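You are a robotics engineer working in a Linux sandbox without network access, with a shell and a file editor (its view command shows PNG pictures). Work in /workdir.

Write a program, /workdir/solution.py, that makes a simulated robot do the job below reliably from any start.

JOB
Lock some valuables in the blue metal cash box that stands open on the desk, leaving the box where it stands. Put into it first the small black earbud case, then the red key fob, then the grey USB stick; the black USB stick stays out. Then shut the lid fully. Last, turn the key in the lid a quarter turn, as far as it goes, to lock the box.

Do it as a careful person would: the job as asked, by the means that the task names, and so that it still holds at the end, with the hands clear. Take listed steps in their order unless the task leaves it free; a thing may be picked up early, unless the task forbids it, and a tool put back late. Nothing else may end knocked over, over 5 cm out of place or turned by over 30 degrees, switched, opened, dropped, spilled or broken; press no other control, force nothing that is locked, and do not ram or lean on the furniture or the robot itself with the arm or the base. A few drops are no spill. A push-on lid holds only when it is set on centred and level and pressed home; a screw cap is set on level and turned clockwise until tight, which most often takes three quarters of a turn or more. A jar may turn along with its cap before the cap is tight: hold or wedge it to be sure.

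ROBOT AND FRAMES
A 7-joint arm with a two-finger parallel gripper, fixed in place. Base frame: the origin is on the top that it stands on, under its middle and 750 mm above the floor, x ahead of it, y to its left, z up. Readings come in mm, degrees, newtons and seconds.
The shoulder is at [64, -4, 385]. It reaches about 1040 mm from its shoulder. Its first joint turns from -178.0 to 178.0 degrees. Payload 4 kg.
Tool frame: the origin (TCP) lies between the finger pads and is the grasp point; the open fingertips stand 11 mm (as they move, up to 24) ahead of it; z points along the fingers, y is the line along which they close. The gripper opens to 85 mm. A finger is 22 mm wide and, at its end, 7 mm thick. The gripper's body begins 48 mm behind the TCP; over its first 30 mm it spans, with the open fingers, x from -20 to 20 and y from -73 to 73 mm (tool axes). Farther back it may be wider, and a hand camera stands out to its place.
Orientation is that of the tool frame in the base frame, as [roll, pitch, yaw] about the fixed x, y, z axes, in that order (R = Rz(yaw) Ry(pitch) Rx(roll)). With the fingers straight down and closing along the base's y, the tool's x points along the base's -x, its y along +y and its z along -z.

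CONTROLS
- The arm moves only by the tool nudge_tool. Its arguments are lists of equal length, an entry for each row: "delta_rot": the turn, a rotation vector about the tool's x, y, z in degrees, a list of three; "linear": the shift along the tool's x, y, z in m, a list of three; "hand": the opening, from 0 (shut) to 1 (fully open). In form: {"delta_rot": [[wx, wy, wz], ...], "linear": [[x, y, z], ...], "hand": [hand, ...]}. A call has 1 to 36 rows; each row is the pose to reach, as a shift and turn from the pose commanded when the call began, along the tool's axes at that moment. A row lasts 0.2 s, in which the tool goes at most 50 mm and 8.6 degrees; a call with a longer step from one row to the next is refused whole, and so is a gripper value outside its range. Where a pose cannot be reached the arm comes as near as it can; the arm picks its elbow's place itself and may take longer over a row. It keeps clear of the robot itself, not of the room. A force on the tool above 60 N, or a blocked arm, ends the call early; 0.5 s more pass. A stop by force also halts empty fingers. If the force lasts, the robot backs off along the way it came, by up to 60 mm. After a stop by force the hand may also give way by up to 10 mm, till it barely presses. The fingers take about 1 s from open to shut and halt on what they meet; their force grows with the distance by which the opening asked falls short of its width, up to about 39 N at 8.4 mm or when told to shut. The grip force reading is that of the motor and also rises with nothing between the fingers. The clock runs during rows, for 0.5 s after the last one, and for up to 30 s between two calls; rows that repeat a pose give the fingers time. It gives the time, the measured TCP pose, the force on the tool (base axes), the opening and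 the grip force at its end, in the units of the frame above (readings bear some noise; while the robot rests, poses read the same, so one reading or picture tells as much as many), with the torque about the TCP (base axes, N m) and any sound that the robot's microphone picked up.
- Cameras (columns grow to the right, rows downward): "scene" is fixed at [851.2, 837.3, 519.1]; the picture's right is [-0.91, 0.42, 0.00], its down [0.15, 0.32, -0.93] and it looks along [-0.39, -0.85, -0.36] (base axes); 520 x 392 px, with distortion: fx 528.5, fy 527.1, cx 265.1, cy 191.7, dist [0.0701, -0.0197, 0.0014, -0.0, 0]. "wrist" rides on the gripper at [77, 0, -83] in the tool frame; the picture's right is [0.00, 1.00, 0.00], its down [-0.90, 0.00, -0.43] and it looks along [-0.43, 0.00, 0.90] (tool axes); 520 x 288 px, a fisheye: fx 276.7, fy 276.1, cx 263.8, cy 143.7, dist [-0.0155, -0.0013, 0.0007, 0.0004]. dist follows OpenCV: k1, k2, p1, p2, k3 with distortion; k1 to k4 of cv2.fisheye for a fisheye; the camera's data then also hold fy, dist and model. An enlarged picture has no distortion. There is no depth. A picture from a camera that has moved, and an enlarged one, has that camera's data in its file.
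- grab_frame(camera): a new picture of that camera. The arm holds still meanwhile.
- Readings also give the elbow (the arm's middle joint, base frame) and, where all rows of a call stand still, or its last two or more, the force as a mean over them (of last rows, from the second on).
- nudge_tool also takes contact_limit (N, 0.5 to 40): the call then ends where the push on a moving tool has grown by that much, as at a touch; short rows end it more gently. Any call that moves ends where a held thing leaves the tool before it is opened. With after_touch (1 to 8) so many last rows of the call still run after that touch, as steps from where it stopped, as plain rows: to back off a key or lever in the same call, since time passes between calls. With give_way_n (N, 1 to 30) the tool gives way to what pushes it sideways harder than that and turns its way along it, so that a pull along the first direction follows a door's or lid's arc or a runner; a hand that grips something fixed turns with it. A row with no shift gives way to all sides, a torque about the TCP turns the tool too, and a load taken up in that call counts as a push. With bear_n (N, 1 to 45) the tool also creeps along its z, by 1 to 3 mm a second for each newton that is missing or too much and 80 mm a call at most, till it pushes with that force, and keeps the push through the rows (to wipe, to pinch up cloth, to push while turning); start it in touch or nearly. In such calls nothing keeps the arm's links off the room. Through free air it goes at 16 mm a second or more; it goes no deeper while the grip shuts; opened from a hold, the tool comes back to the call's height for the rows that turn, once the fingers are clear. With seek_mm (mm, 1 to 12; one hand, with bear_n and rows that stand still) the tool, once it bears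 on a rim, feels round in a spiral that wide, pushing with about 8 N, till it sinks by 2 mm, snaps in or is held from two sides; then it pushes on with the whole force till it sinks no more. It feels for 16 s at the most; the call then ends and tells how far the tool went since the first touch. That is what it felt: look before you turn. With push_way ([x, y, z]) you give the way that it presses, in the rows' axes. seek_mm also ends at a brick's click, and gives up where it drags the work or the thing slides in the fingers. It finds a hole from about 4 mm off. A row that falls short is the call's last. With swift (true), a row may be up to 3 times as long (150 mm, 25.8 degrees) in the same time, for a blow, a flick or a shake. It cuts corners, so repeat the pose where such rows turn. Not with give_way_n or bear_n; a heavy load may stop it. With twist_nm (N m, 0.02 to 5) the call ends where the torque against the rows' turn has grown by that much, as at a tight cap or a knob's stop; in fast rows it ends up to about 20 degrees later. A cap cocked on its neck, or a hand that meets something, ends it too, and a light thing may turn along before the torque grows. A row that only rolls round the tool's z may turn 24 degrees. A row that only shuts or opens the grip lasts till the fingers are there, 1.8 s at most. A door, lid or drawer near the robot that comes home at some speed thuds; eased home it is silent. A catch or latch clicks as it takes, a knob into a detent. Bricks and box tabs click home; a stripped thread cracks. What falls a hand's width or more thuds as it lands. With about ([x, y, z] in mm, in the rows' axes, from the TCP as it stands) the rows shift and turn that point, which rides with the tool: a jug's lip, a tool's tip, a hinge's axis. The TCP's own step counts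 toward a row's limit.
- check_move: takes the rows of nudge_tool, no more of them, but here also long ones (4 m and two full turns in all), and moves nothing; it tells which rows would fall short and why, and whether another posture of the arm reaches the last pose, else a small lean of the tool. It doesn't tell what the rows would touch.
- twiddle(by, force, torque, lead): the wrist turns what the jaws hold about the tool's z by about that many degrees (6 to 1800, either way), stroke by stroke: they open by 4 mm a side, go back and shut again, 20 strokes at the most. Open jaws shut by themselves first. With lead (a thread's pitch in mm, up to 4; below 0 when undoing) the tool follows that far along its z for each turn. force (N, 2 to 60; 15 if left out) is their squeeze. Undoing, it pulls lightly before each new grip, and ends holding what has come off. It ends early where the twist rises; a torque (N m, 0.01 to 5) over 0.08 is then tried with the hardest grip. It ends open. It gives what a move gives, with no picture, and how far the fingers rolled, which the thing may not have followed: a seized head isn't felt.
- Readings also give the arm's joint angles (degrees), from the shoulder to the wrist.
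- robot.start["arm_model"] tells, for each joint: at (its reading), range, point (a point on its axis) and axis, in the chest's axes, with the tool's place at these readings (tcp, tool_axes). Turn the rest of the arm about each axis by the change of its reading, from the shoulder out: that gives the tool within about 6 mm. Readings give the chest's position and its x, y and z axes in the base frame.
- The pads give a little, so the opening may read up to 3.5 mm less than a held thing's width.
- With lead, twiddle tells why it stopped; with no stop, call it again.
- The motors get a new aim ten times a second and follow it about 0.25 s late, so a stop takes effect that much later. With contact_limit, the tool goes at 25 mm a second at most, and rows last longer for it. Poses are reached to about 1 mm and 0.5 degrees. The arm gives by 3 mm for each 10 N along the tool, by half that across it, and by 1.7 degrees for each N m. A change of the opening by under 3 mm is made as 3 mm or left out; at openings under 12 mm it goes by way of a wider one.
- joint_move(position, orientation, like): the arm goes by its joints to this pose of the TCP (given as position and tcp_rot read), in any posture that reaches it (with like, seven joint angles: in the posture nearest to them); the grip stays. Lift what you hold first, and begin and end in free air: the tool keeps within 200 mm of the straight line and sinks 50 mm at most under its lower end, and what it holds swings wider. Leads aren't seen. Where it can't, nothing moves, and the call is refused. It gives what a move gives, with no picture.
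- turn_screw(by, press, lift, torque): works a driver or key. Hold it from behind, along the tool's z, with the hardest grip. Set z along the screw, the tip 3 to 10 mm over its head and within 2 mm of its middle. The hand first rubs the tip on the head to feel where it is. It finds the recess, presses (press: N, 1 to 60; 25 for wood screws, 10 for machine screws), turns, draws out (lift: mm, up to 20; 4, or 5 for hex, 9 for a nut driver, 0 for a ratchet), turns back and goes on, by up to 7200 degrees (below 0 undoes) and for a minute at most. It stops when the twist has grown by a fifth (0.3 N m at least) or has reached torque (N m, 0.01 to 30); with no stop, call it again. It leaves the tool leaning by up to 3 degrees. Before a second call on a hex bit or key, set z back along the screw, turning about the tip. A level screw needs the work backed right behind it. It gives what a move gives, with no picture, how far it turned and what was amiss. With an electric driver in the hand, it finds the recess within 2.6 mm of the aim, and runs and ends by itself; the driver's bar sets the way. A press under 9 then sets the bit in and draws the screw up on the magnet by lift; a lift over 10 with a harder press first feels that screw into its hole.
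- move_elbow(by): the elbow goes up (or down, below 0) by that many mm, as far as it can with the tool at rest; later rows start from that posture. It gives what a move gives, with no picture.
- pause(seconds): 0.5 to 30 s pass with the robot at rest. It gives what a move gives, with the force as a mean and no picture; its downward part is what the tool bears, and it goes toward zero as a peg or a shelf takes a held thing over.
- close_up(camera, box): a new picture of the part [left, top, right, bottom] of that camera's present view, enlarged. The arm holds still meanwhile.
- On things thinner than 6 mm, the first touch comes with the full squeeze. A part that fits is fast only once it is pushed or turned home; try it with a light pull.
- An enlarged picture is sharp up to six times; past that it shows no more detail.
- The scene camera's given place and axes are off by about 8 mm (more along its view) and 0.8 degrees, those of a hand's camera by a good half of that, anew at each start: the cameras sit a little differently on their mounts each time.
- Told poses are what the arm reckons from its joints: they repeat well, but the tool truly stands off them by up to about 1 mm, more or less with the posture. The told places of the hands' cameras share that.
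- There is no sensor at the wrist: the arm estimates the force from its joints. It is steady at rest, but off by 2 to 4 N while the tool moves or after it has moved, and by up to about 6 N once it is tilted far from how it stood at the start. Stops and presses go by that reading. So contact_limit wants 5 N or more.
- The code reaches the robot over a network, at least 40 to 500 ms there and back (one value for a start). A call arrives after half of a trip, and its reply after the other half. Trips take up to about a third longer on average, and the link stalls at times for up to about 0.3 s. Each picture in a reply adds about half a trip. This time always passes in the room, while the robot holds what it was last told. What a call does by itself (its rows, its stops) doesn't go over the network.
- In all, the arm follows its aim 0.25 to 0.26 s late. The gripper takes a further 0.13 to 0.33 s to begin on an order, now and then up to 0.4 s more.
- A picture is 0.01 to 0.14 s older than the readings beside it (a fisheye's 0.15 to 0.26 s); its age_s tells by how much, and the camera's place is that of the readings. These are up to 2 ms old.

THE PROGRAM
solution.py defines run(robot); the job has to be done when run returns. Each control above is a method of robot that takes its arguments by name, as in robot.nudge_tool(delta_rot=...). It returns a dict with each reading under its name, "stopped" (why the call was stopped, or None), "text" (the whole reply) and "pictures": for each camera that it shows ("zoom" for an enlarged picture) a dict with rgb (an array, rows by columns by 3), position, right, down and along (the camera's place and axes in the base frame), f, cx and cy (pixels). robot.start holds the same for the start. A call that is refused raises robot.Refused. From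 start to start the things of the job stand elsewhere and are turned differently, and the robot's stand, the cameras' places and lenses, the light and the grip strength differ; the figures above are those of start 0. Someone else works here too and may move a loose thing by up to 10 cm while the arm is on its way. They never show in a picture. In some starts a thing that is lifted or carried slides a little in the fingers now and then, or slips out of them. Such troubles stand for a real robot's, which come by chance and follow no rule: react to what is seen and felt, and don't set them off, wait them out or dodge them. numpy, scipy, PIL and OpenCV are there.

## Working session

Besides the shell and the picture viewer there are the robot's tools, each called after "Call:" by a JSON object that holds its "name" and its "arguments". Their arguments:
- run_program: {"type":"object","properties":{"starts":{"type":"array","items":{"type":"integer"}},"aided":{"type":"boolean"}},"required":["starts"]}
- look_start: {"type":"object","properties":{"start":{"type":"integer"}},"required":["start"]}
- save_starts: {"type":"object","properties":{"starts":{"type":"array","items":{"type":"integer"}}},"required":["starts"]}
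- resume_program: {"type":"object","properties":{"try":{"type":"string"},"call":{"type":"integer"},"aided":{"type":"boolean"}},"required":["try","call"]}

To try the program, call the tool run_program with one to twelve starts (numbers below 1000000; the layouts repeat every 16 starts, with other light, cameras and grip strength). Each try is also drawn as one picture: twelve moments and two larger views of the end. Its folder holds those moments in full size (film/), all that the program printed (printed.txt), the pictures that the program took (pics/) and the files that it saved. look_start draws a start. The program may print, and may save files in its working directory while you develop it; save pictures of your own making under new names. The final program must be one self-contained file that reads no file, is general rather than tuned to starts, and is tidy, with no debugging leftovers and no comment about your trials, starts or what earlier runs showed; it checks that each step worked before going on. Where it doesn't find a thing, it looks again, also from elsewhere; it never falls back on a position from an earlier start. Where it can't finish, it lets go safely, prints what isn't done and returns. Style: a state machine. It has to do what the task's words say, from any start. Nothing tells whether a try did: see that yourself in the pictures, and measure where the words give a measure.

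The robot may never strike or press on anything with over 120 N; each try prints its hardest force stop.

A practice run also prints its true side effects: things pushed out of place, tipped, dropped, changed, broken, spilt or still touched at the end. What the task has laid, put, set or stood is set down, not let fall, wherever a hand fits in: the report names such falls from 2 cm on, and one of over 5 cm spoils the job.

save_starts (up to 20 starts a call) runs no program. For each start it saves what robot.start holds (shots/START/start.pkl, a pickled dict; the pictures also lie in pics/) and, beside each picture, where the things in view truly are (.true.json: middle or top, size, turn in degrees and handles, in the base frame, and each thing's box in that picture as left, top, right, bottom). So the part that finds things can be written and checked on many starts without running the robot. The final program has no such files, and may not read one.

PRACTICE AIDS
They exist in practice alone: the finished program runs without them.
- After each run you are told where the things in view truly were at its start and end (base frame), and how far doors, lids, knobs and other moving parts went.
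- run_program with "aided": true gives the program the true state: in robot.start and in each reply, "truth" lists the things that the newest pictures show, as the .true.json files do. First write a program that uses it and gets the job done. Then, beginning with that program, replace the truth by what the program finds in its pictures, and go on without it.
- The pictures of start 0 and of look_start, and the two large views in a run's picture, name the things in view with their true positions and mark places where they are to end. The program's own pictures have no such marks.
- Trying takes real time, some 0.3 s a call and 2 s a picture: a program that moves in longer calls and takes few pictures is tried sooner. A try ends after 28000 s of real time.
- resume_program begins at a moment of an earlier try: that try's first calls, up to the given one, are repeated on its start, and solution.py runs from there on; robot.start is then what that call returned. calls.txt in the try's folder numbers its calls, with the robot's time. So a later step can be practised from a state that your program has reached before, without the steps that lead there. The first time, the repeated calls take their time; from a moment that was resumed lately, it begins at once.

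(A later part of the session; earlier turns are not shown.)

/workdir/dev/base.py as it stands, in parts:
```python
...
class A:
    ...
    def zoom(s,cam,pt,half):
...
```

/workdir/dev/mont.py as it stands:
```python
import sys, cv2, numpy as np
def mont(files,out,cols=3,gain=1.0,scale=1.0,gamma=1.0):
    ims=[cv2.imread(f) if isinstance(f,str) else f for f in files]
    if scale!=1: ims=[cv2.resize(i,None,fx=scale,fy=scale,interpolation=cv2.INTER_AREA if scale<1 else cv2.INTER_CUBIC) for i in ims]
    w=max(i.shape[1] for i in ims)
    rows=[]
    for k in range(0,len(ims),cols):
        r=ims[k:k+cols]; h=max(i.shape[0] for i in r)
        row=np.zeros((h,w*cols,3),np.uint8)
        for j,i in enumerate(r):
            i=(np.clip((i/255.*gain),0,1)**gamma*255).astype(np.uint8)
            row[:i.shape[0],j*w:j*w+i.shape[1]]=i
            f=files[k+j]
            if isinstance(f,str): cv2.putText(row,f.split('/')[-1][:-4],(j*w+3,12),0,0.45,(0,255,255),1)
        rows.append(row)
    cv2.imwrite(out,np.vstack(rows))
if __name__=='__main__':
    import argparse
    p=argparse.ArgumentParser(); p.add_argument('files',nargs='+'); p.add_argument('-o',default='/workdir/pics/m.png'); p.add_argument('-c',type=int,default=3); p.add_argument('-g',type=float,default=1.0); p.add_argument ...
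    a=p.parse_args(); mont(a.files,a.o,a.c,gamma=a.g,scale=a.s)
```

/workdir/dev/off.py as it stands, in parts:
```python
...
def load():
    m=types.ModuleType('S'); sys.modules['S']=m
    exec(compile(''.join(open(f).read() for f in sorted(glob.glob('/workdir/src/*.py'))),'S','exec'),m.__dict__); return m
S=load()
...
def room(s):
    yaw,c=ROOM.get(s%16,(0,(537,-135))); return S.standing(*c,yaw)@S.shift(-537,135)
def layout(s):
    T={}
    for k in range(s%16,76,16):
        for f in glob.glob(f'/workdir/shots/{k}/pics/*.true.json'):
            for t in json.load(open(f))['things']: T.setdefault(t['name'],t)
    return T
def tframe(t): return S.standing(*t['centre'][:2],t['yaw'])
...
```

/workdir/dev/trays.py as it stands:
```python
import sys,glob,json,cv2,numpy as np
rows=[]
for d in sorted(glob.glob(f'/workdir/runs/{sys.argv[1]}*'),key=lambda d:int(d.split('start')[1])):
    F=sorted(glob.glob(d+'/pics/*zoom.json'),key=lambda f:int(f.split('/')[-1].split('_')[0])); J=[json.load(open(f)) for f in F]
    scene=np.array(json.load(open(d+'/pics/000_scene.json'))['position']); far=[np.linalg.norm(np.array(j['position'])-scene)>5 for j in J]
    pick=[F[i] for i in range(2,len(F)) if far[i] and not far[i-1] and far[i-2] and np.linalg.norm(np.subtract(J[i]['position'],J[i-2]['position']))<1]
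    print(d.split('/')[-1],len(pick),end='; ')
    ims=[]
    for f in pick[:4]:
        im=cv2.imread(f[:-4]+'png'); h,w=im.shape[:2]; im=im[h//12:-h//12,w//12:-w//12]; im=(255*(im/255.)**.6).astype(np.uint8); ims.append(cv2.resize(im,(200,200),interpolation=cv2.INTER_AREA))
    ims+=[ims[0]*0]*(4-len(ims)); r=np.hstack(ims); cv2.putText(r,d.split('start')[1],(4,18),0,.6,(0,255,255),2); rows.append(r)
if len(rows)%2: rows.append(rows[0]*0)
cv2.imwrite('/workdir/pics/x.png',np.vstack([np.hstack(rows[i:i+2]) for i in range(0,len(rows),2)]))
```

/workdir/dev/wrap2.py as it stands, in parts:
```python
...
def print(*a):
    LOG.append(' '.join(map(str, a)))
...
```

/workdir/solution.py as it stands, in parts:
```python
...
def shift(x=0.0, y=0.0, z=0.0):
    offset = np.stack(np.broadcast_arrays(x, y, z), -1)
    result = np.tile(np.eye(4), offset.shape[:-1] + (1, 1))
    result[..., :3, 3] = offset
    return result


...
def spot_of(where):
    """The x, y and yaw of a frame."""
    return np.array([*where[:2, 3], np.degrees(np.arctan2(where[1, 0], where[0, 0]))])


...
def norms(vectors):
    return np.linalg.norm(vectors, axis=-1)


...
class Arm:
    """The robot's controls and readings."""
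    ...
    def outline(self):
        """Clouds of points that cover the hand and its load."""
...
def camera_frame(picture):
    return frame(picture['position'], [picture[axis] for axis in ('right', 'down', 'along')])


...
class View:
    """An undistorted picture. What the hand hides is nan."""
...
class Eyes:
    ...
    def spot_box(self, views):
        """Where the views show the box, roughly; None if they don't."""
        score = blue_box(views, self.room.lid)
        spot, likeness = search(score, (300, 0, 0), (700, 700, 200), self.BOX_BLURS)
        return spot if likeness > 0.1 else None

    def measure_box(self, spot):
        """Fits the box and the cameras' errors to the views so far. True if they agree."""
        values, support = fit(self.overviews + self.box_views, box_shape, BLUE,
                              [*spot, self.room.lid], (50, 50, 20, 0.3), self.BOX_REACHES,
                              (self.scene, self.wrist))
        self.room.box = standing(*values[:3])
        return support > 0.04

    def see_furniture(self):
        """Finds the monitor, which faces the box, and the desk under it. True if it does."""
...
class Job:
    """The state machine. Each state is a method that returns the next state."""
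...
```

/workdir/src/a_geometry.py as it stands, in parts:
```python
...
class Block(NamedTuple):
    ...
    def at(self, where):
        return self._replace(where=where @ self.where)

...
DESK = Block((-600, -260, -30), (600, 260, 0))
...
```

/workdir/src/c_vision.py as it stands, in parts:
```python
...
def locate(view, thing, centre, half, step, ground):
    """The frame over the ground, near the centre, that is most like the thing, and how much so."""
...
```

View /workdir/pics/x.png

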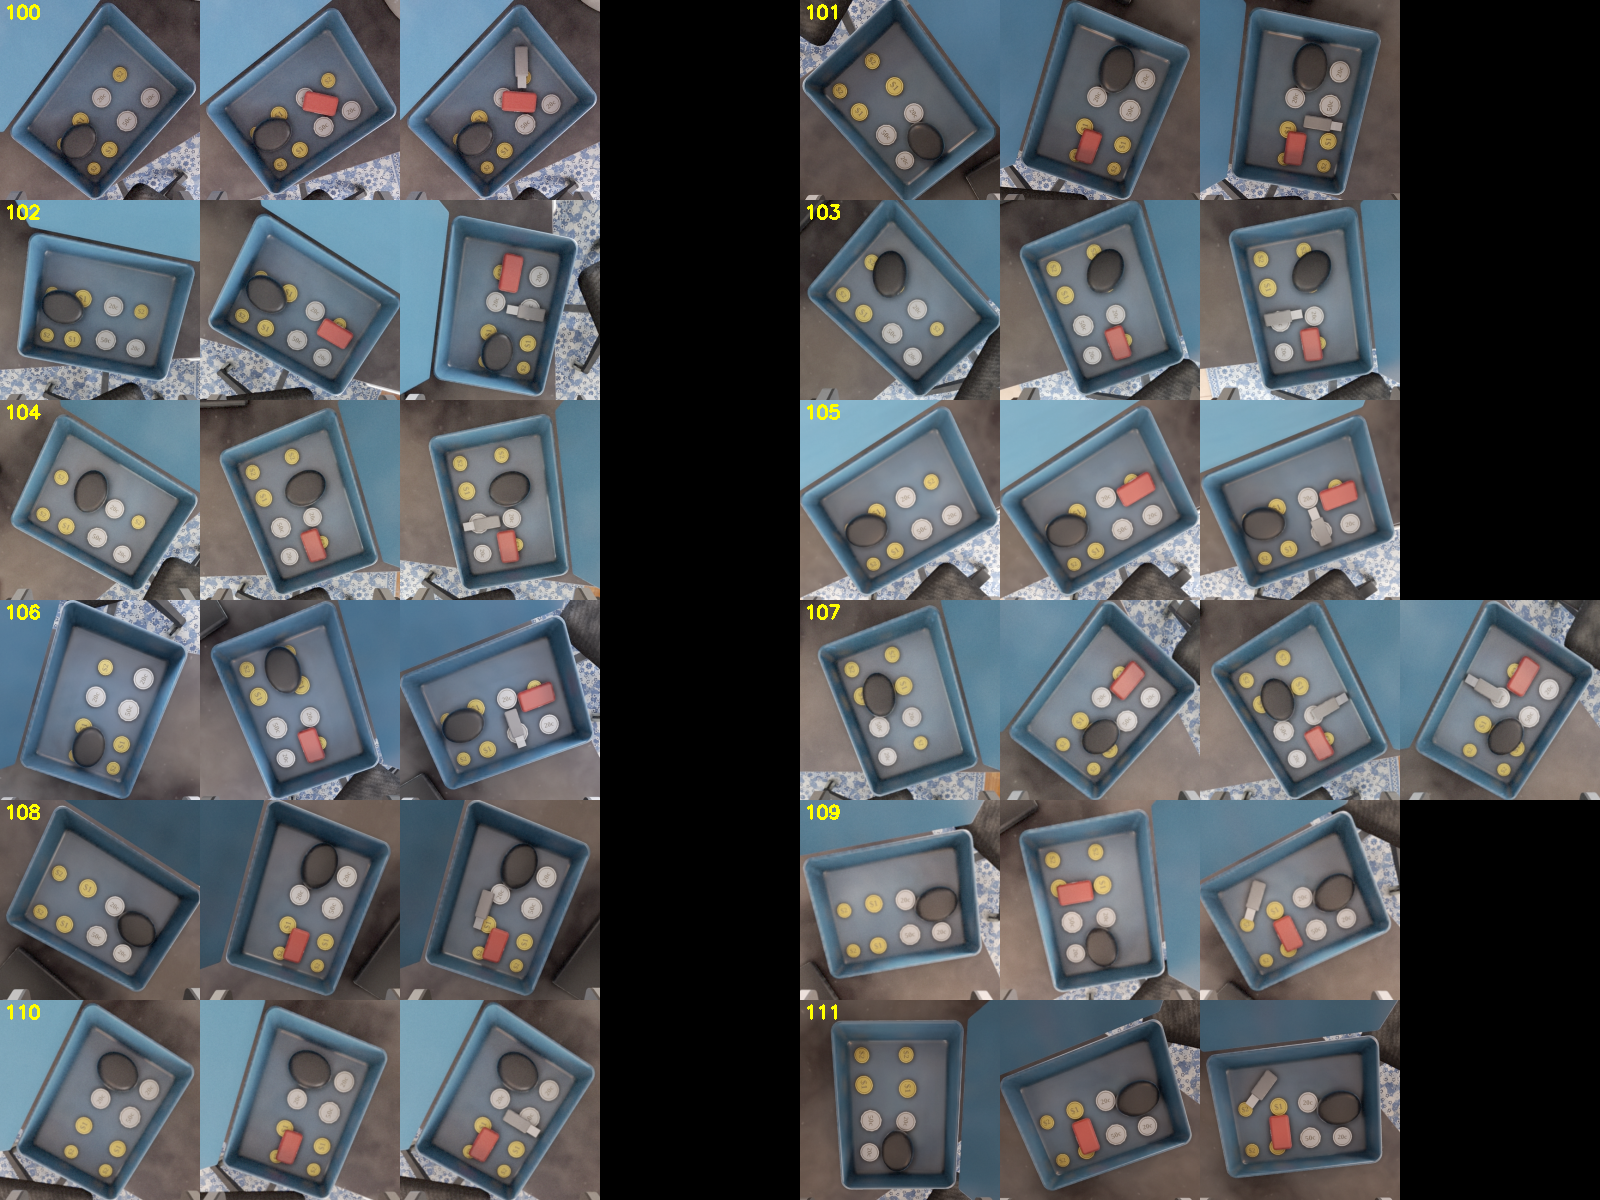

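Call:
{"name": "run_program", "arguments": {"starts": [112,113,114,115,121,126,136,140]}}

```text
start 112: the program ran to its end; ended at 354 s after 146 calls; force stops 0; side effects: none; picture: runs/038_start112/film.png
truly, at the start (base frame, mm): earbud case middle [804.0, 26.0, 13.0], turned -109.0 degrees; cash box middle [479.0, 89.0, 30.0], turned 40.0 degrees; key fob middle [705.0, 110.0, 6.0], turned -55.0 degrees; USB stick middle [180.0, -222.0, 4.0], turned 180.0 degrees; cash box lid middle [418.0, 162.0, 138.0], turned to 100.0 degrees (shut 0.0, open 100.0); cash box key middle [403.0, 180.0, 178.0], turned to 90.0 degrees (shut 0.0, open 90.0); monitor middle [537.0, -135.0, 211.0], turned 180.0 degrees; coin middle [484.0, 107.0, 5.0], turned 36.0 degrees; coin middle [446.0, 79.0, 5.0], turned 42.0 degrees; coin middle [515.0, 66.0, 5.0], turned 44.0 degrees; coin middle [515.0, 134.0, 6.0], turned 43.0 degrees; coin middle [481.0, 27.0, 5.0], turned 44.0 degrees; coin middle [555.0, 94.0, 5.0], turned 35.0 degrees; coin middle [413.0, 49.0, 6.0], turned 44.0 degrees; coin middle [452.0, 1.0, 6.0], turned 35.0 degrees
truly, at the end (base frame, mm): cash box middle [477.0, 87.0, 30.0], turned 41.0 degrees; cash box lid middle [478.0, 86.0, 65.0], turned to -0.0 degrees (shut 0.0, open 100.0); cash box key middle [507.0, 53.0, 82.0], turned to 0.0 degrees (shut 0.0, open 90.0); monitor middle [537.0, -135.0, 211.0], turned 180.0 degrees; monitor cord middle [652.0, -242.0, 57.0]; USB stick middle [220.0, -222.0, 4.0], turned 180.0 degrees; desk drawer key middle [255.0, 203.0, -78.0], turned to 0.0 degrees (shut 0.0, open 90.0)
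truly, parts that move: cash box lid turns from 0 (shut) to 100 (open) degrees: 100 at the start, -0 to 100 on the way, -0 at the end; cash box key turns from 0 (shut) to 90 (open) degrees: 90 at the start, -0 to 90 on the way, 0 at the end; desk drawer key turns from 0 (shut) to 90 (open) degrees: 0 at the start, 0 to 0 on the way, 0 at the end; desk drawer slides from 0 (shut) to 320 (open) mm: 0 at the start, 0 to 0 on the way, 0 at the end
The lid is shut and the key is turned.

start 113: the program ran to its end; ended at 393 s after 151 calls; force stops 0; side effects: none; picture: runs/038_start113/film.png
truly, at the start (base frame, mm): earbud case middle [703.0, 10.0, 13.0], turned 90.0 degrees; cash box middle [391.0, 88.0, 30.0], turned 169.0 degrees; key fob middle [615.0, 161.0, 6.0], turned 86.0 degrees; USB stick middle [180.0, -222.0, 4.0], turned 180.0 degrees; cash box lid middle [372.0, -5.0, 138.0], turned to 100.0 degrees (shut 0.0, open 100.0); cash box key middle [368.0, -28.0, 178.0], turned to 90.0 degrees (shut 0.0, open 90.0); monitor middle [537.0, -135.0, 211.0], turned 180.0 degrees; monitor power point switch middle [690.0, -337.0, 202.0], turned to 8.0 degrees (shut -8.0, open 8.0); monitor plug middle [690.0, -329.0, 150.0], turned 180.0 degrees; monitor cord middle [652.0, -242.0, 57.0]; coin middle [464.0, 61.0, 6.0], turned 173.0 degrees; coin middle [419.0, 68.0, 5.0], turned 171.0 degrees
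truly, at the end (base frame, mm): cash box middle [393.0, 89.0, 30.0], turned 171.0 degrees; cash box lid middle [393.0, 91.0, 65.0], turned to -0.0 degrees (shut 0.0, open 100.0); cash box key middle [400.0, 133.0, 82.0], turned to 0.0 degrees (shut 0.0, open 90.0); monitor middle [537.0, -135.0, 211.0], turned 180.0 degrees
truly, parts that move: cash box lid turns from 0 (shut) to 100 (open) degrees: 100 at the start, -0 to 100 on the way, -0 at the end; cash box key turns from 0 (shut) to 90 (open) degrees: 90 at the start, -0 to 90 on the way, 0 at the end; monitor power point switch turns from -8 (shut) to 8 (open) degrees: 8 at the start, 8 to 8 on the way, 8 at the end; desk drawer slides from 0 (shut) to 320 (open) mm: 0 at the start, 0 to 0 on the way, 0 at the end; desk drawer key turns from 0 (shut) to 90 (open) degrees: 0 at the start, 0 to 0 on the way, 0 at the end
The lid is shut and the key is turned.

start 114: the program ran to its end; ended at 452 s after 181 calls; force stops 0; side effects: none; picture: runs/038_start114/film.png
truly, at the start (base frame, mm): earbud case middle [576.0, -2.0, 13.0], turned 173.0 degrees; cash box middle [402.0, 84.0, 30.0], turned -147.0 degrees; key fob middle [825.0, 8.0, 6.0], turned -168.0 degrees; USB stick middle [180.0, -222.0, 4.0], turned 180.0 degrees; cash box lid middle [454.0, 4.0, 138.0], turned to 100.0 degrees (shut 0.0, open 100.0); coin middle [369.0, 111.0, 5.0], turned -143.0 degrees; coin middle [326.0, 88.0, 5.0], turned -151.0 degrees; coin middle [436.0, 90.0, 5.0], turned -144.0 degrees; coin middle [395.0, 67.0, 5.0], turned -151.0 degrees; coin middle [473.0, 116.0, 6.0], turned -143.0 degrees; coin middle [361.0, 43.0, 6.0], turned -143.0 degrees
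truly, at the end (base frame, mm): cash box middle [405.0, 84.0, 30.0], turned -145.0 degrees; cash box lid middle [404.0, 86.0, 65.0], turned to -0.0 degrees (shut 0.0, open 100.0); cash box key middle [379.0, 121.0, 82.0], turned to 0.0 degrees (shut 0.0, open 90.0); monitor middle [537.0, -135.0, 211.0], turned 180.0 degrees; desk drawer key middle [255.0, 203.0, -78.0], turned to 0.0 degrees (shut 0.0, open 90.0); USB stick middle [220.0, -222.0, 4.0], turned 180.0 degrees; desk drawer middle [126.0, 39.0, -113.0], slid to 0.0 (shut 0.0, open 320.0); monitor cord middle [653.0, -241.0, 57.0]
truly, parts that move: cash box lid turns from 0 (shut) to 100 (open) degrees: 100 at the start, -0 to 100 on the way, -0 at the end; cash box key turns from 0 (shut) to 90 (open) degrees: 90 at the start, -0 to 90 on the way, 0 at the end; monitor power point switch turns from -8 (shut) to 8 (open) degrees: 8 at the start, 8 to 8 on the way, 8 at the end; desk drawer key turns from 0 (shut) to 90 (open) degrees: 0 at the start, 0 to 0 on the way, 0 at the end; desk drawer slides from 0 (shut) to 320 (open) mm: 0 at the start, 0 to 0 on the way, 0 at the end
The lid is shut and the key is turned.

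start 115: the program ran to its end; ended at 314 s after 144 calls; force stops 0; side effects: none; picture: runs/038_start115/film.png
truly, at the start (base frame, mm): earbud case middle [854.0, -66.0, 13.0], turned 171.0 degrees; cash box middle [540.0, 92.0, 30.0], turned -64.0 degrees; key fob middle [791.0, 160.0, 6.0], turned -160.0 degrees; USB stick middle [180.0, -222.0, 4.0], turned 180.0 degrees; cash box lid middle [625.0, 134.0, 138.0], turned to 100.0 degrees (shut 0.0, open 100.0); cash box key middle [646.0, 144.0, 178.0], turned to 90.0 degrees (shut 0.0, open 90.0); monitor middle [537.0, -143.0, 211.0], turned -177.0 degrees
truly, at the end (base frame, mm): cash box middle [538.0, 95.0, 30.0], turned -62.0 degrees; cash box lid middle [536.0, 94.0, 65.0], turned to -0.0 degrees (shut 0.0, open 100.0); cash box key middle [498.0, 74.0, 82.0], turned to 0.0 degrees (shut 0.0, open 90.0); monitor middle [537.0, -143.0, 211.0], turned -177.0 degrees; monitor cord middle [653.0, -244.0, 56.0]; USB stick middle [220.0, -222.0, 4.0], turned 180.0 degrees; desk drawer key middle [255.0, 203.0, -78.0], turned to 0.0 degrees (shut 0.0, open 90.0)
truly, parts that move: cash box lid turns from 0 (shut) to 100 (open) degrees: 100 at the start, -0 to 100 on the way, -0 at the end; cash box key turns from 0 (shut) to 90 (open) degrees: 90 at the start, -0 to 90 on the way, 0 at the end; desk drawer key turns from 0 (shut) to 90 (open) degrees: 0 at the start, 0 to 0 on the way, 0 at the end; desk drawer slides from 0 (shut) to 320 (open) mm: 0 at the start, 0 to 0 on the way, 0 at the end
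The lid is shut and the key is turned.

start 121: the program ran to its end; ended at 372 s after 140 calls; force stops 0; side effects: none; picture: runs/038_start121/film.png
truly, at the start (base frame, mm): earbud case middle [444.0, 53.0, 13.0], turned -82.0 degrees; cash box middle [297.0, 141.0, 30.0], turned -175.0 degrees; key fob middle [613.0, 152.0, 6.0], turned -22.0 degrees; USB stick middle [130.0, -222.0, 4.0], turned 180.0 degrees; cash box lid middle [305.0, 46.0, 138.0], turned to 100.0 degrees (shut 0.0, open 100.0); coin middle [330.0, 193.0, 5.0], turned -171.0 degrees; coin middle [369.0, 198.0, 6.0], turned -179.0 degrees; coin middle [280.0, 180.0, 5.0], turned -171.0 degrees; coin middle [232.0, 180.0, 5.0], turned -179.0 degrees
truly, at the end (base frame, mm): cash box middle [298.0, 140.0, 30.0], turned -173.0 degrees; cash box lid middle [298.0, 142.0, 65.0], turned to -0.0 degrees (shut 0.0, open 100.0); cash box key middle [293.0, 185.0, 82.0], turned to 0.0 degrees (shut 0.0, open 90.0); desk drawer key middle [205.0, 203.0, -78.0], turned to 0.0 degrees (shut 0.0, open 90.0); monitor middle [487.0, -135.0, 211.0], turned 180.0 degrees
truly, parts that move: cash box lid turns from 0 (shut) to 100 (open) degrees: 100 at the start, -0 to 100 on the way, -0 at the end; cash box key turns from 0 (shut) to 90 (open) degrees: 90 at the start, -0 to 90 on the way, 0 at the end; desk drawer key turns from 0 (shut) to 90 (open) degrees: 0 at the start, 0 to 0 on the way, 0 at the end; desk drawer slides from 0 (shut) to 320 (open) mm: 0 at the start, 0 to 0 on the way, 0 at the end
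The lid is shut and the key is turned.

start 126: the program ran to its end; ended at 400 s after 159 calls; force stops 0; side effects: none; picture: runs/038_start126/film.png
truly, at the start (base frame, mm): earbud case middle [538.0, 139.0, 13.0], turned -87.0 degrees; cash box middle [390.0, 111.0, 30.0], turned -88.0 degrees; key fob middle [616.0, 34.0, 6.0], turned -100.0 degrees; USB stick middle [180.0, -222.0, 4.0], turned 180.0 degrees; cash box lid middle [485.0, 114.0, 138.0], turned to 100.0 degrees (shut 0.0, open 100.0); cash box key middle [508.0, 115.0, 178.0], turned to 90.0 degrees (shut 0.0, open 90.0); monitor middle [537.0, -135.0, 211.0], turned 180.0 degrees; coin middle [403.0, 54.0, 6.0], turned -85.0 degrees; coin middle [402.0, 96.0, 5.0], turned -92.0 degrees; coin middle [403.0, 143.0, 5.0], turned -86.0 degrees; coin middle [348.0, 48.0, 5.0], turned -92.0 degrees; coin middle [350.0, 96.0, 5.0], turned -84.0 degrees; coin middle [399.0, 188.0, 6.0], turned -84.0 degrees; coin middle [340.0, 147.0, 5.0], turned -84.0 degrees; coin middle [337.0, 186.0, 6.0], turned -92.0 degrees
truly, at the end (base frame, mm): cash box middle [389.0, 113.0, 30.0], turned -87.0 degrees; cash box lid middle [387.0, 113.0, 65.0], turned to -0.0 degrees (shut 0.0, open 100.0); cash box key middle [344.0, 111.0, 82.0], turned to -0.0 degrees (shut 0.0, open 90.0); monitor middle [537.0, -135.0, 211.0], turned 180.0 degrees; USB stick middle [220.0, -222.0, 4.0], turned 180.0 degrees; desk drawer middle [126.0, 39.0, -113.0], slid to 0.0 (shut 0.0, open 320.0); monitor cord middle [652.0, -242.0, 57.0]
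truly, parts that move: cash box lid turns from 0 (shut) to 100 (open) degrees: 100 at the start, -0 to 100 on the way, -0 at the end; cash box key turns from 0 (shut) to 90 (open) degrees: 90 at the start, -0 to 90 on the way, -0 at the end; desk drawer slides from 0 (shut) to 320 (open) mm: 0 at the start, 0 to 0 on the way, 0 at the end; desk drawer key turns from 0 (shut) to 90 (open) degrees: 0 at the start, 0 to 0 on the way, 0 at the end
The lid is shut and the key is turned.

start 136: the program ran to its end; ended at 370 s after 142 calls; force stops 0; side effects: none; picture: runs/038_start136/film.png
truly, at the start (base frame, mm): earbud case middle [131.0, -813.0, 13.0], turned 29.0 degrees; cash box middle [95.0, -345.0, 30.0], turned 18.0 degrees; key fob middle [68.0, -582.0, 6.0], turned 128.0 degrees; USB stick middle [-222.0, -180.0, 4.0], turned 90.0 degrees; cash box lid middle [65.0, -255.0, 138.0], turned to 100.0 degrees (shut 0.0, open 100.0)
truly, at the end (base frame, mm): cash box middle [94.0, -346.0, 30.0], turned 21.0 degrees; cash box lid middle [94.0, -347.0, 65.0], turned to -0.0 degrees (shut 0.0, open 100.0); cash box key middle [110.0, -388.0, 82.0], turned to 0.0 degrees (shut 0.0, open 90.0); monitor middle [-135.0, -537.0, 211.0], turned 90.0 degrees; desk drawer key middle [203.0, -255.0, -78.0], turned to 0.0 degrees (shut 0.0, open 90.0)
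truly, parts that move: cash box lid turns from 0 (shut) to 100 (open) degrees: 100 at the start, -0 to 100 on the way, -0 at the end; cash box key turns from 0 (shut) to 90 (open) degrees: 90 at the start, -0 to 90 on the way, 0 at the end; desk drawer key turns from 0 (shut) to 90 (open) degrees: 0 at the start, 0 to 0 on the way, 0 at the end; desk drawer slides from 0 (shut) to 320 (open) mm: 0 at the start, 0 to 0 on the way, 0 at the end
The lid is shut and the key is turned.

start 140: the program ran to its end; ended at 431 s after 160 calls; force stops 0; side effects: none; picture: runs/038_start140/film.png
truly, at the start (base frame, mm): earbud case middle [700.0, 9.0, 13.0], turned -140.0 degrees; cash box middle [422.0, 79.0, 30.0], turned 13.0 degrees; key fob middle [795.0, 16.0, 6.0], turned 56.0 degrees; USB stick middle [130.0, -222.0, 4.0], turned 180.0 degrees; cash box lid middle [400.0, 171.0, 138.0], turned to 100.0 degrees (shut 0.0, open 100.0); cash box key middle [395.0, 194.0, 178.0], turned to 90.0 degrees (shut 0.0, open 90.0); monitor middle [487.0, -135.0, 211.0], turned 180.0 degrees; monitor plug middle [640.0, -329.0, 150.0], turned 180.0 degrees
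truly, at the end (base frame, mm): cash box middle [421.0, 79.0, 30.0], turned 15.0 degrees; cash box lid middle [422.0, 77.0, 65.0], turned to -0.0 degrees (shut 0.0, open 100.0); cash box key middle [433.0, 35.0, 82.0], turned to -0.0 degrees (shut 0.0, open 90.0); monitor middle [487.0, -135.0, 211.0], turned 180.0 degrees; monitor cord middle [603.0, -241.0, 57.0]; USB stick middle [170.0, -222.0, 4.0], turned 180.0 degrees; desk drawer key middle [205.0, 203.0, -78.0], turned to 0.0 degrees (shut 0.0, open 90.0); PIN note middle [860.0, 120.0, 1.0], its own corners [[883.0, 156.0, 0.0], [824.0, 143.0, 0.0], [837.0, 84.0, 0.0], [896.0, 97.0, 0.0]], 100% lying open
truly, parts that move: cash box lid turns from 0 (shut) to 100 (open) degrees: 100 at the start, -0 to 100 on the way, -0 at the end; cash box key turns from 0 (shut) to 90 (open) degrees: 90 at the start, -0 to 90 on the way, -0 at the end; desk drawer key turns from 0 (shut) to 90 (open) degrees: 0 at the start, 0 to 0 on the way, 0 at the end; desk drawer slides from 0 (shut) to 320 (open) mm: 0 at the start, 0 to 0 on the way, 0 at the end
The lid is shut and the key is turned.
```

```bash
cd /workdir && for d in runs/037_start* runs/038_start*; do echo -n "${d##*start} "; awk '{printf "%s", ($4=="joint_move")?"j":($4=="close_up")?"c":"n"}' $d/calls.txt; echo; done; python3 dev/trays.py 038
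```

```text
100 nccjjjccjjccjjccccjjcjjjcjjcnjjcnnnnjjjjccnnnnjjjncccjjcnjcnnnnjjccnnnnjjncccjjjjjcnjjjjcnnnnjjjjjjjccnnnnjncccnjjjjnnnnnnnjjjnccjcnjnnnnnnjjnccjc
101 nccjjjccjjccjjccccjjcjjjcjjjcnjjcnnnnjjjjccnnnnjncccjjcnjcnnnnjjjjccnnnnjjjncccjjjjjjcnjjjcnnnnjjjjjjjccnnnnjjncccnjjjnnnnnnnjjnccjcnjjnnnnnnjjnccjc
102 nccjjccjjccjjccccjjcjjjcjcnjjcnnnnjjccnnnnjjncccjjcnjcnnnnjjjccnnnnjjncccjjjjcnjjjjjcnnnnjjjjjjjccnnnnjjncccnjjnnnnnnnjjjnccjcnjnnnnnnjjnccjc
103 nccjccjjccjjccccjjcjjjjcjjcnjjcnnnnjjjccnnnnjncccjjjcnjcnnnnjjjjccnnnnjncccjjjjcnjjjcnnnnjjjjjjjjccnnnnjjncccnjjnnnnnnnjjjnccjcnjjnnnnnnjjnccjc
104 nccjjccjjccjjccccjcjjjjcjjjcnjcnnnnjjjjccnnnnjncccjjcnjjcnnnnjnnjncnjjcnnnnjjjccnnnnjncccjjjjcnjjcnnnnjjjjjccnnnnjjncccnjjnnnnnnnjjjnccjcnjnnnnnnjnccjc
105 nccjjccjjccjjccccjjcjjjjjcjjjcjjcjcjcjjjcnjjjcnjcnnnjjncnjcnnnnjjccnnnnjjncccjjcnjcnnnnjjjccnnnnjjncccjjjjjjcnjjjjcnnnnjjjjnjjjjccnnnnnjjjjncccnjjjjnnnnnnnjjjnccjcnjnnnnnnjjnccjc
106 nccjjccjjccjjccccjjcjjjcjjcnjcnnnnjjjccnnnnjncccjjcnjcnnnnjjccnnnnjncccjjjjcnjjjjcnnnnjjjjjjjjjccnnnnjncccnjnnnnnnnjnccjcnjjjnnnnnnjjnccjc
107 nccjccjjccjjccccjcjjjjcjjcnjcnnnnjjjjccnnnnjjjncccjjcnjjcnnnnjjjccnnnnjncccjjjjjjcnjjjcnnnnjjjjjjccnnnnjjncccjjjjcccnjjjnnnnnnnjjjnccjcnjjjnnnnnnjjnccjc
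108 nccjjjjjjjccjjjjccjjccccjcjjcjjjcnjcnnnnjjccnnnnjjncccjjjcnjjcnnnnjjjjccnnnnjncccjjjcjcjcjcjjjcjjjjjcjjjjjjjjjjcjjjcnjjjcnnnnjjjjjjjccnnnnnjncccnjjnnnnnnnjnccjcnjnnnnnnjjnccjc
109 nccjjjccjjccjjccccjjcjjjjcjjcnjcnnnnjjjjccnnnnjjncccjjjcnjcnnnnjjjjccnnnnnjjncccjjjjjcnjjjjjcnnnnjjjjjjjjccnnnnjncccnjjnnnnnnnjnccjcnjjjnnnnnnjjnccjc
110 nccjccjjccjjccccjjcjjjcjjjcjjcjcjjjcnjjcjjjncnjjjcnnnnjjjjjjjccnnnnjjncccjjcnjjcnnnnjjjccnnnnjjjncccjjjjjcnjjjcnnnnjjjjjjccnnnnjncccnjjnnnnnnnjjnccjcnjjnnnnnnjjnccjc
111 nccjjccjjccjjccccjjcjjjjcjjjjcnjcnnnnjjjccnnnnjncccjjcnjcnnnnjjjccnnnnjjjncccjjjjjjcnjjjjjcnnnnjjjjjjjccnnnnjncccnjjnnnnnnnjnccjcnjjjnnnnnnjjnccjc
112 nccjjjccjjccjjccccjjcjjjjcjjcnjjcnnnnjjjccnnnnjjncccjjcnjjcnnnnjjjccnnnnjncccjjjjjcnjjjjcnnnnjjjjjjjjjjccnnnnjncccnjnnnnnnnjnccjcnjjjnnnnnnjjnccjc
113 nccjjccjjccjjccccjjjjcjjcjjcnjjcnnnnjjjccnnnnjjncccjjcnjcnnnnjjccnnnnjjjncccjjjjcnjjjjcnnnnjjjjjjjccnnnnjjncccjjjjcccnjjjnnnnnnnjjjnccjcnjnnnnnnjjnccjc
114 nccjjccjjccjjcccnccjccjjccjjcccnccjccjjccjjccccjjcjjcjjcnjjjcnnnnjjjccnnnnjjjncccjjcnjjcnnnnjjjjjjjccnnnnjjjncccjjjjjjcnjjjjcnnnnjjjjjccnnnnnjncccnjjjjnnnnnnnjjjnccjcnjnnnnnnjjnccjc
115 nccjjjccjjccjjccccjjcjjjcjjcnjcnnnnjjjccnnnnjjncccjjcnjcnnnnjjjjccnnnnjncccjjcnjjjjjjjjjcnnnnjjjjjjjccnnnnnjncccnjjjnnnnnnnjnccjcnjnnnnnnjjnccjc
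121 nccjccjjccjjccccjcjjjjcjcnjjjcnnnnjjccnnnnjjncccjjcnjcnnnnjjjccnnnnjjncccjjjjjcnjjjcnnnnjjjjjjjjccnnnnjncccnjjnnnnnnnjjjnccjcnjnnnnnnjjnccjc
126 nccjjjccjjccjjccccjjcjjjcjjjcjcnjcjjncnjjcnnnnjjjjjjccnnnnjjjjncccjjcnjjcnnnnjjjccnnnnjncccjjjjjjcnjjjjcnnnnjjjjjjjccnnnnjncccnjjnnnnnnnjjnccjcnjjnnnnnnjjnccjc
136 nccjjjccjjccjjccccjcjjjjcjjjcnjcnnnnjjjjccnnnnjncccjjcnjjcnnnnjjccnnnnjncccjjjjjcnjjjcnnnnjjjjjjjccnnnnjjncccnjjjnnnnnnnjjjnccjcnjnnnnnnjnccjc
140 nccjjccjjccjjcccnccjccjjccjjccccjjjjcjjcjjcnjjcnnnnjjjccnnnnjjncccjjjcnjjcnnnnjjjjccnnnnjncccjjjjjjcnjjjjcnnnnjjjjjjjjjccnnnnjncccnjnnnnnnnjnccjcnjnnnnnnjjnccjc
038_start112 3; 038_start113 4; 038_start114 3; 038_start115 3; 038_start121 3; 038_start126 3; 038_start136 3; 038_start140 3; 
```

View /workdir/pics/x.png

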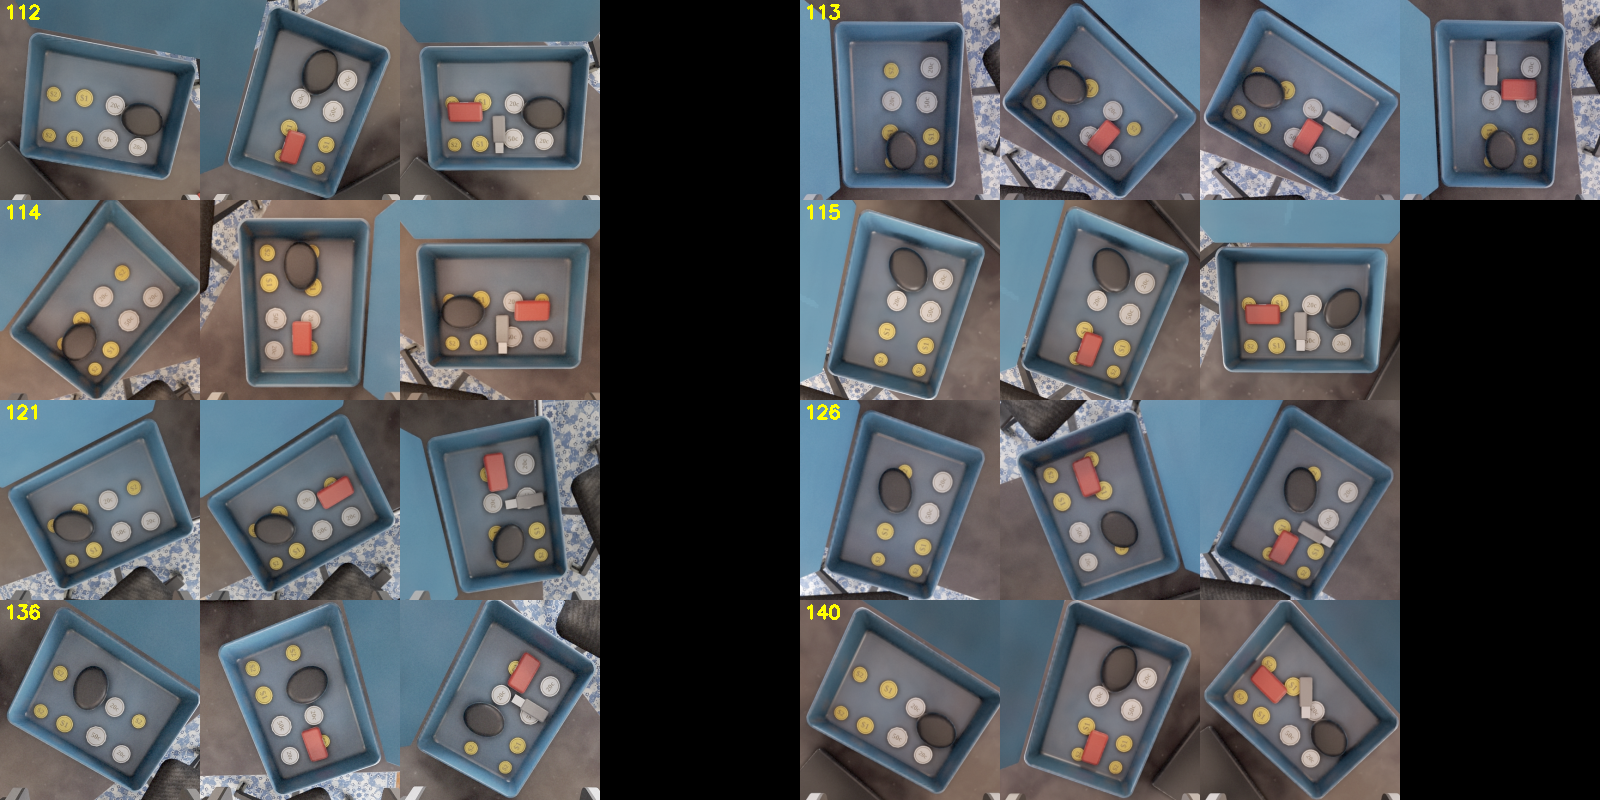

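View /workdir/runs/037_start105/film.png

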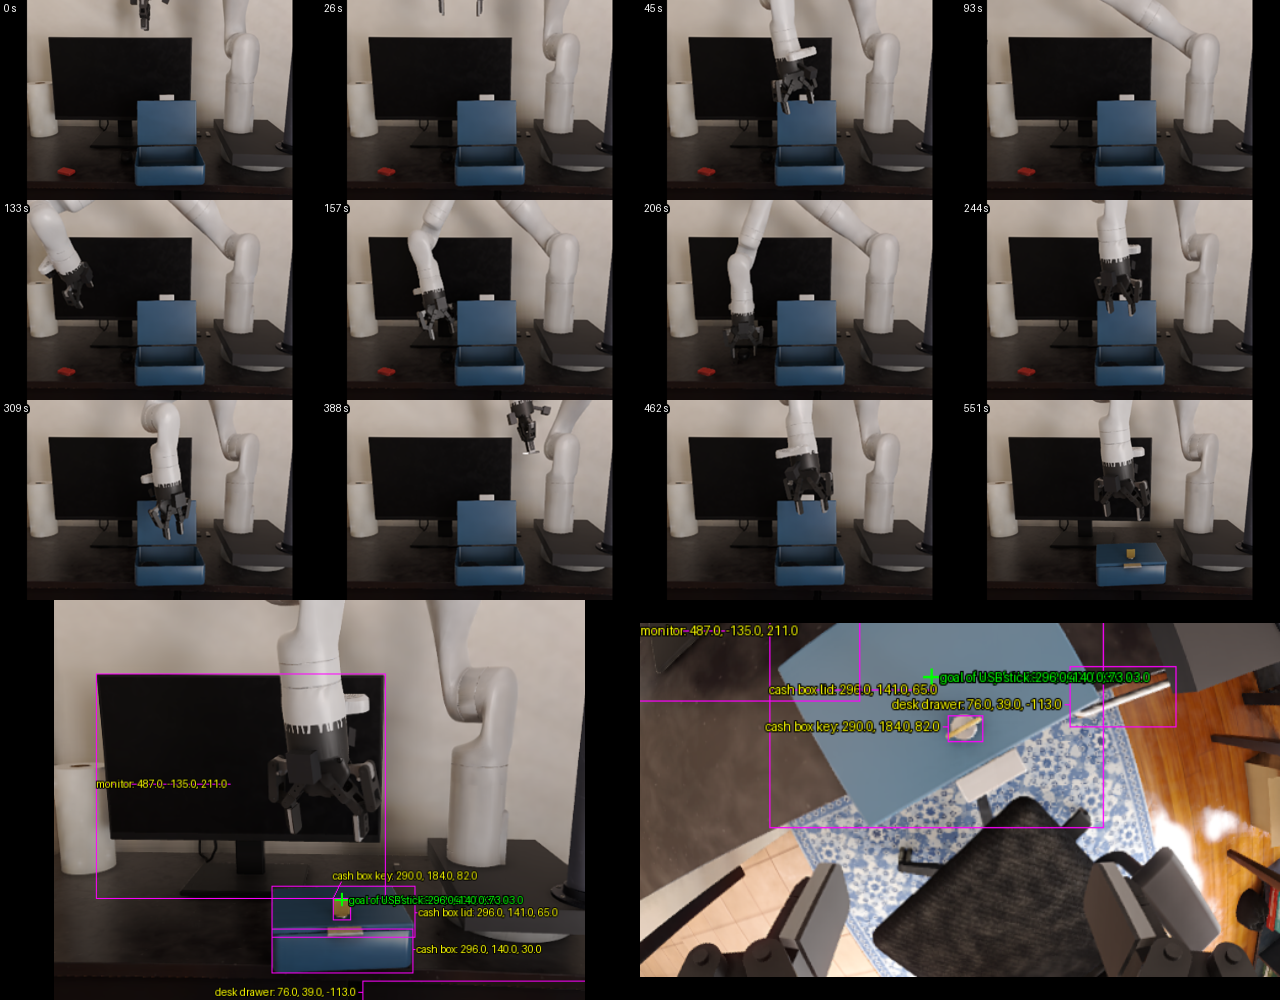

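```bash
cd /workdir && md5sum solution.py runs/038_start140/solution.py && cat > dev/t47.py <<'E'
from off import *
import types
def views(d):
    F=sorted(glob.glob(f'/workdir/runs/{d}/pics/*zoom.json'),key=lambda f:int(f.split('/')[-1].split('_')[0]))
    scene=np.array(json.load(open(f'/workdir/runs/{d}/pics/000_scene.json'))['position'])
    st=pickle.load(open('/workdir/shots/0/start.pkl','rb')); job=S.Job(types.SimpleNamespace(start=st)); V=[]; pose=job.arm.pose
    for f in F:
        p=json.load(open(f)); p['rgb']=cv2.imread(f[:-4]+'png')[...,::-1]; w=S.norms(np.array(p['position'])-scene)>5
        if w: pose=S.camera_frame(p)@np.linalg.inv(job.eyes.mount)
        v=S.View(job.eyes.wrist if w else job.eyes.scene,p,S.Arm.outline(types.SimpleNamespace(pose=pose,width=85,load=S.NO_LOAD)) if w else []); v.p=p; v.n=int(f.split('/')[-1].split('_')[0]); V.append(v)
    return job,V
if __name__=='__main__':
  for d,rounds in (('038_start114',3),('038_start140',2)):
    job,V=views(d); e=job.eyes; s=int(d.split('start')[1]); keepfit,keepsearch=S.fit,S.search
    def fit(*a):
        r=keepfit(*a); print('    fit',r[0],'%.3f'%r[1]); return r
    def search(*a):
        r=keepsearch(*a); print('    search',r[0],'%.3f'%r[1]); return r
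    S.fit,S.search=fit,search
    print(d,'true box',S.spot_of(tframe(layout(s)['cash box'])),'monitor',S.spot_of(room(s)@S.shift(537,-109)),'desk',S.spot_of(room(s)@S.shift(445,-65)))
    for k in range(rounds):
        W=V[9*k:9*k+9]; e.overviews+=[W[i] for i in(0,1,2,4,6,8)]; e.box_views+=[W[i] for i in(3,5,7)]
        spot=e.spot_box([v for v in e.overviews+e.box_views if v.camera is e.wrist])
        print('  round',k,spot is not None,spot is not None and e.measure_box(spot) and e.see_furniture())
    S.fit,S.search=keepfit,keepsearch
E
cd dev && OMP_NUM_THREADS=1 python3 t47.py
```

```text
3b293caff5bbc7dc637e97101a0898d5  solution.py
3b293caff5bbc7dc637e97101a0898d5  runs/038_start140/solution.py
038_start114 true box [ 402.   84. -147.] monitor [ 537. -109.    0.] desk [445. -65.   0.]
    search [485.5 -61.7  24.7] 0.267
    fit [508.7 -63.6  32.9  99.9] 0.029
  round 0 True False
    search [480.9 -74.4 -56.1] 0.202
    fit [484.9 -71.3 -57.2 100. ] 0.012
  round 1 True False
    search [498.  -66.5  32. ] 0.187
    fit [508.7 -63.5  33.1  99.8] 0.017
  round 2 True False
038_start140 true box [422.  79.  13.] monitor [ 487. -109.    0.] desk [395. -65.   0.]
    search [ 381.1  247.2 -166.3] 0.318
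    fit [ 378.2  252.6 -166.7   99.9] 0.027
  round 0 True False
    search [413.9  84.6  13.7] 0.257
    fit [422.6  79.6  13.2 100.2] 0.108
    search [ 494.5 -103.9   -0.8] 0.298
    fit [ 486.7 -112.7    0.4] 0.048
    search [390.2 -65.1   0.5] 0.155
    fit [398.3 -81.1   2.6] 0.004
  round 1 True True
```

```bash
cd /workdir/dev && cat > t48.py <<'E'
from t47 import *
# where the pictures taken before each pick show the case and the fob
for d in ('037_start104','037_start105','037_start110','038_start126'):
    job,V=views(d); s=int(d.split('start')[1]); T=layout(s); top=S.DESK.at(room(s)@S.shift(445,-65))
    for th,n in((S.CASE,'earbud case'),(S.FOB,'key fob')):
        c=np.r_[T[n]['centre'][:2],0.]; out=[]
        for v in V[12:]:
            if v.camera is job.eyes.wrist and len(out)<8:
                F,l=S.locate(v,th,c,130,1.5,top)
                if l>.42 and S.norms(F[:2,3]-T['cash box']['centre'][:2])>105: out.append('%d:%s'%(v.n,(F[:2,3]-c[:2]).round().astype(int).tolist()))
            if v.n>(110 if th is S.FOB else 85): break
        print(d[4:],n,*out,flush=True)
E
OMP_NUM_THREADS=1 python3 t48.py; sed -n 58,72p ../runs/037_start104/calls.txt | tr '\n' ';'
```

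```text
start104 earbud case 36:[-2, 0] 40:[-2, -2]
start104 key fob 36:[-2, -6] 68:[-2, 2] 73:[0, -3] 86:[4, 26] 91:[6, 24]
start105 earbud case 45:[-8, -4] 57:[-2, 6] 64:[0, -3] 67:[0, -4] 76:[82, -22] 80:[87, -22]
start105 key fob 41:[-3, 0] 45:[-4, 2] 76:[0, 0] 100:[3, 0] 106:[2, -2] 109:[-2, 0]
start110 earbud case 49:[4, 4] 62:[4, 2] 69:[2, 2]
start110 key fob 40:[-3, 0] 49:[2, 3] 55:[0, -2] 62:[3, -2] 69:[2, -2] 101:[-2, 0] 106:[2, 0]
start126 earbud case 40:[-2, 8] 50:[2, -4]
start126 key fob 40:[-4, 6] 44:[-4, 3] 50:[0, -6] 55:[-4, 2] 89:[-6, 4] 94:[-2, -6]
58 167.5 s nudge_tool;59 169.6 s nudge_tool;60 172.2 s nudge_tool;61 173.7 s nudge_tool;62 177.2 s joint_move;63 179.3 s nudge_tool;64 180.8 s nudge_tool;65 183.9 s joint_move;66 186.6 s nudge_tool;67 186.8 s close_up;68 193.6 s nudge_tool;69 195.4 s joint_move;70 197.2 s joint_move;71 197.4 s close_up;72 202.8 s nudge_tool;
```

```bash
cd /workdir && md5sum solution.py && wc -l solution.py src/*.py && cat dev/build.sh && cat dev/t47.py && ls runs | tail -30
```

```text
3b293caff5bbc7dc637e97101a0898d5  solution.py
  1373 solution.py
   152 src/a_geometry.py
   313 src/b_motion.py
   271 src/c_vision.py
   240 src/d_room.py
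   397 src/e_job.py
  2746 total
#!/bin/bash
cd /workdir; cat src/*.py $1 > solution.py; python3 -m py_compile solution.py && wc -l solution.py
from off import *
import types
def views(d):
    F=sorted(glob.glob(f'/workdir/runs/{d}/pics/*zoom.json'),key=lambda f:int(f.split('/')[-1].split('_')[0]))
    scene=np.array(json.load(open(f'/workdir/runs/{d}/pics/000_scene.json'))['position'])
    st=pickle.load(open('/workdir/shots/0/start.pkl','rb')); job=S.Job(types.SimpleNamespace(start=st)); V=[]; pose=job.arm.pose
    for f in F:
        p=json.load(open(f)); p['rgb']=cv2.imread(f[:-4]+'png')[...,::-1]; w=S.norms(np.array(p['position'])-scene)>5
        if w: pose=S.camera_frame(p)@np.linalg.inv(job.eyes.mount)
        v=S.View(job.eyes.wrist if w else job.eyes.scene,p,S.Arm.outline(types.SimpleNamespace(pose=pose,width=85,load=S.NO_LOAD)) if w else []); v.p=p; v.n=int(f.split('/')[-1].split('_')[0]); V.append(v)
    return job,V
if __name__=='__main__':
  for d,rounds in (('038_start114',3),('038_start140',2)):
    job,V=views(d); e=job.eyes; s=int(d.split('start')[1]); keepfit,keepsearch=S.fit,S.search
    def fit(*a):
        r=keepfit(*a); print('    fit',r[0],'%.3f'%r[1]); return r
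    def search(*a):
        r=keepsearch(*a); print('    search',r[0],'%.3f'%r[1]); return r
    S.fit,S.search=fit,search
    print(d,'true box',S.spot_of(tframe(layout(s)['cash box'])),'monitor',S.spot_of(room(s)@S.shift(537,-109)),'desk',S.spot_of(room(s)@S.shift(445,-65)))
    for k in range(rounds):
        W=V[9*k:9*k+9]; e.overviews+=[W[i] for i in(0,1,2,4,6,8)]; e.box_views+=[W[i] for i in(3,5,7)]
        spot=e.spot_box([v for v in e.overviews+e.box_views if v.camera is e.wrist])
        print('  round',k,spot is not None,spot is not None and e.measure_box(spot) and e.see_furniture())
    S.fit,S.search=keepfit,keepsearch
036_start39
036_start40
036_start42
036_start43
036_start45
036_start46
036_start47
036_start53
036_start57
036_start60
037_start100
037_start101
037_start102
037_start103
037_start104
037_start105
037_start106
037_start107
037_start108
037_start109
037_start110
037_start111
038_start112
038_start113
038_start114
038_start115
038_start121
038_start126
038_start136
038_start140
```

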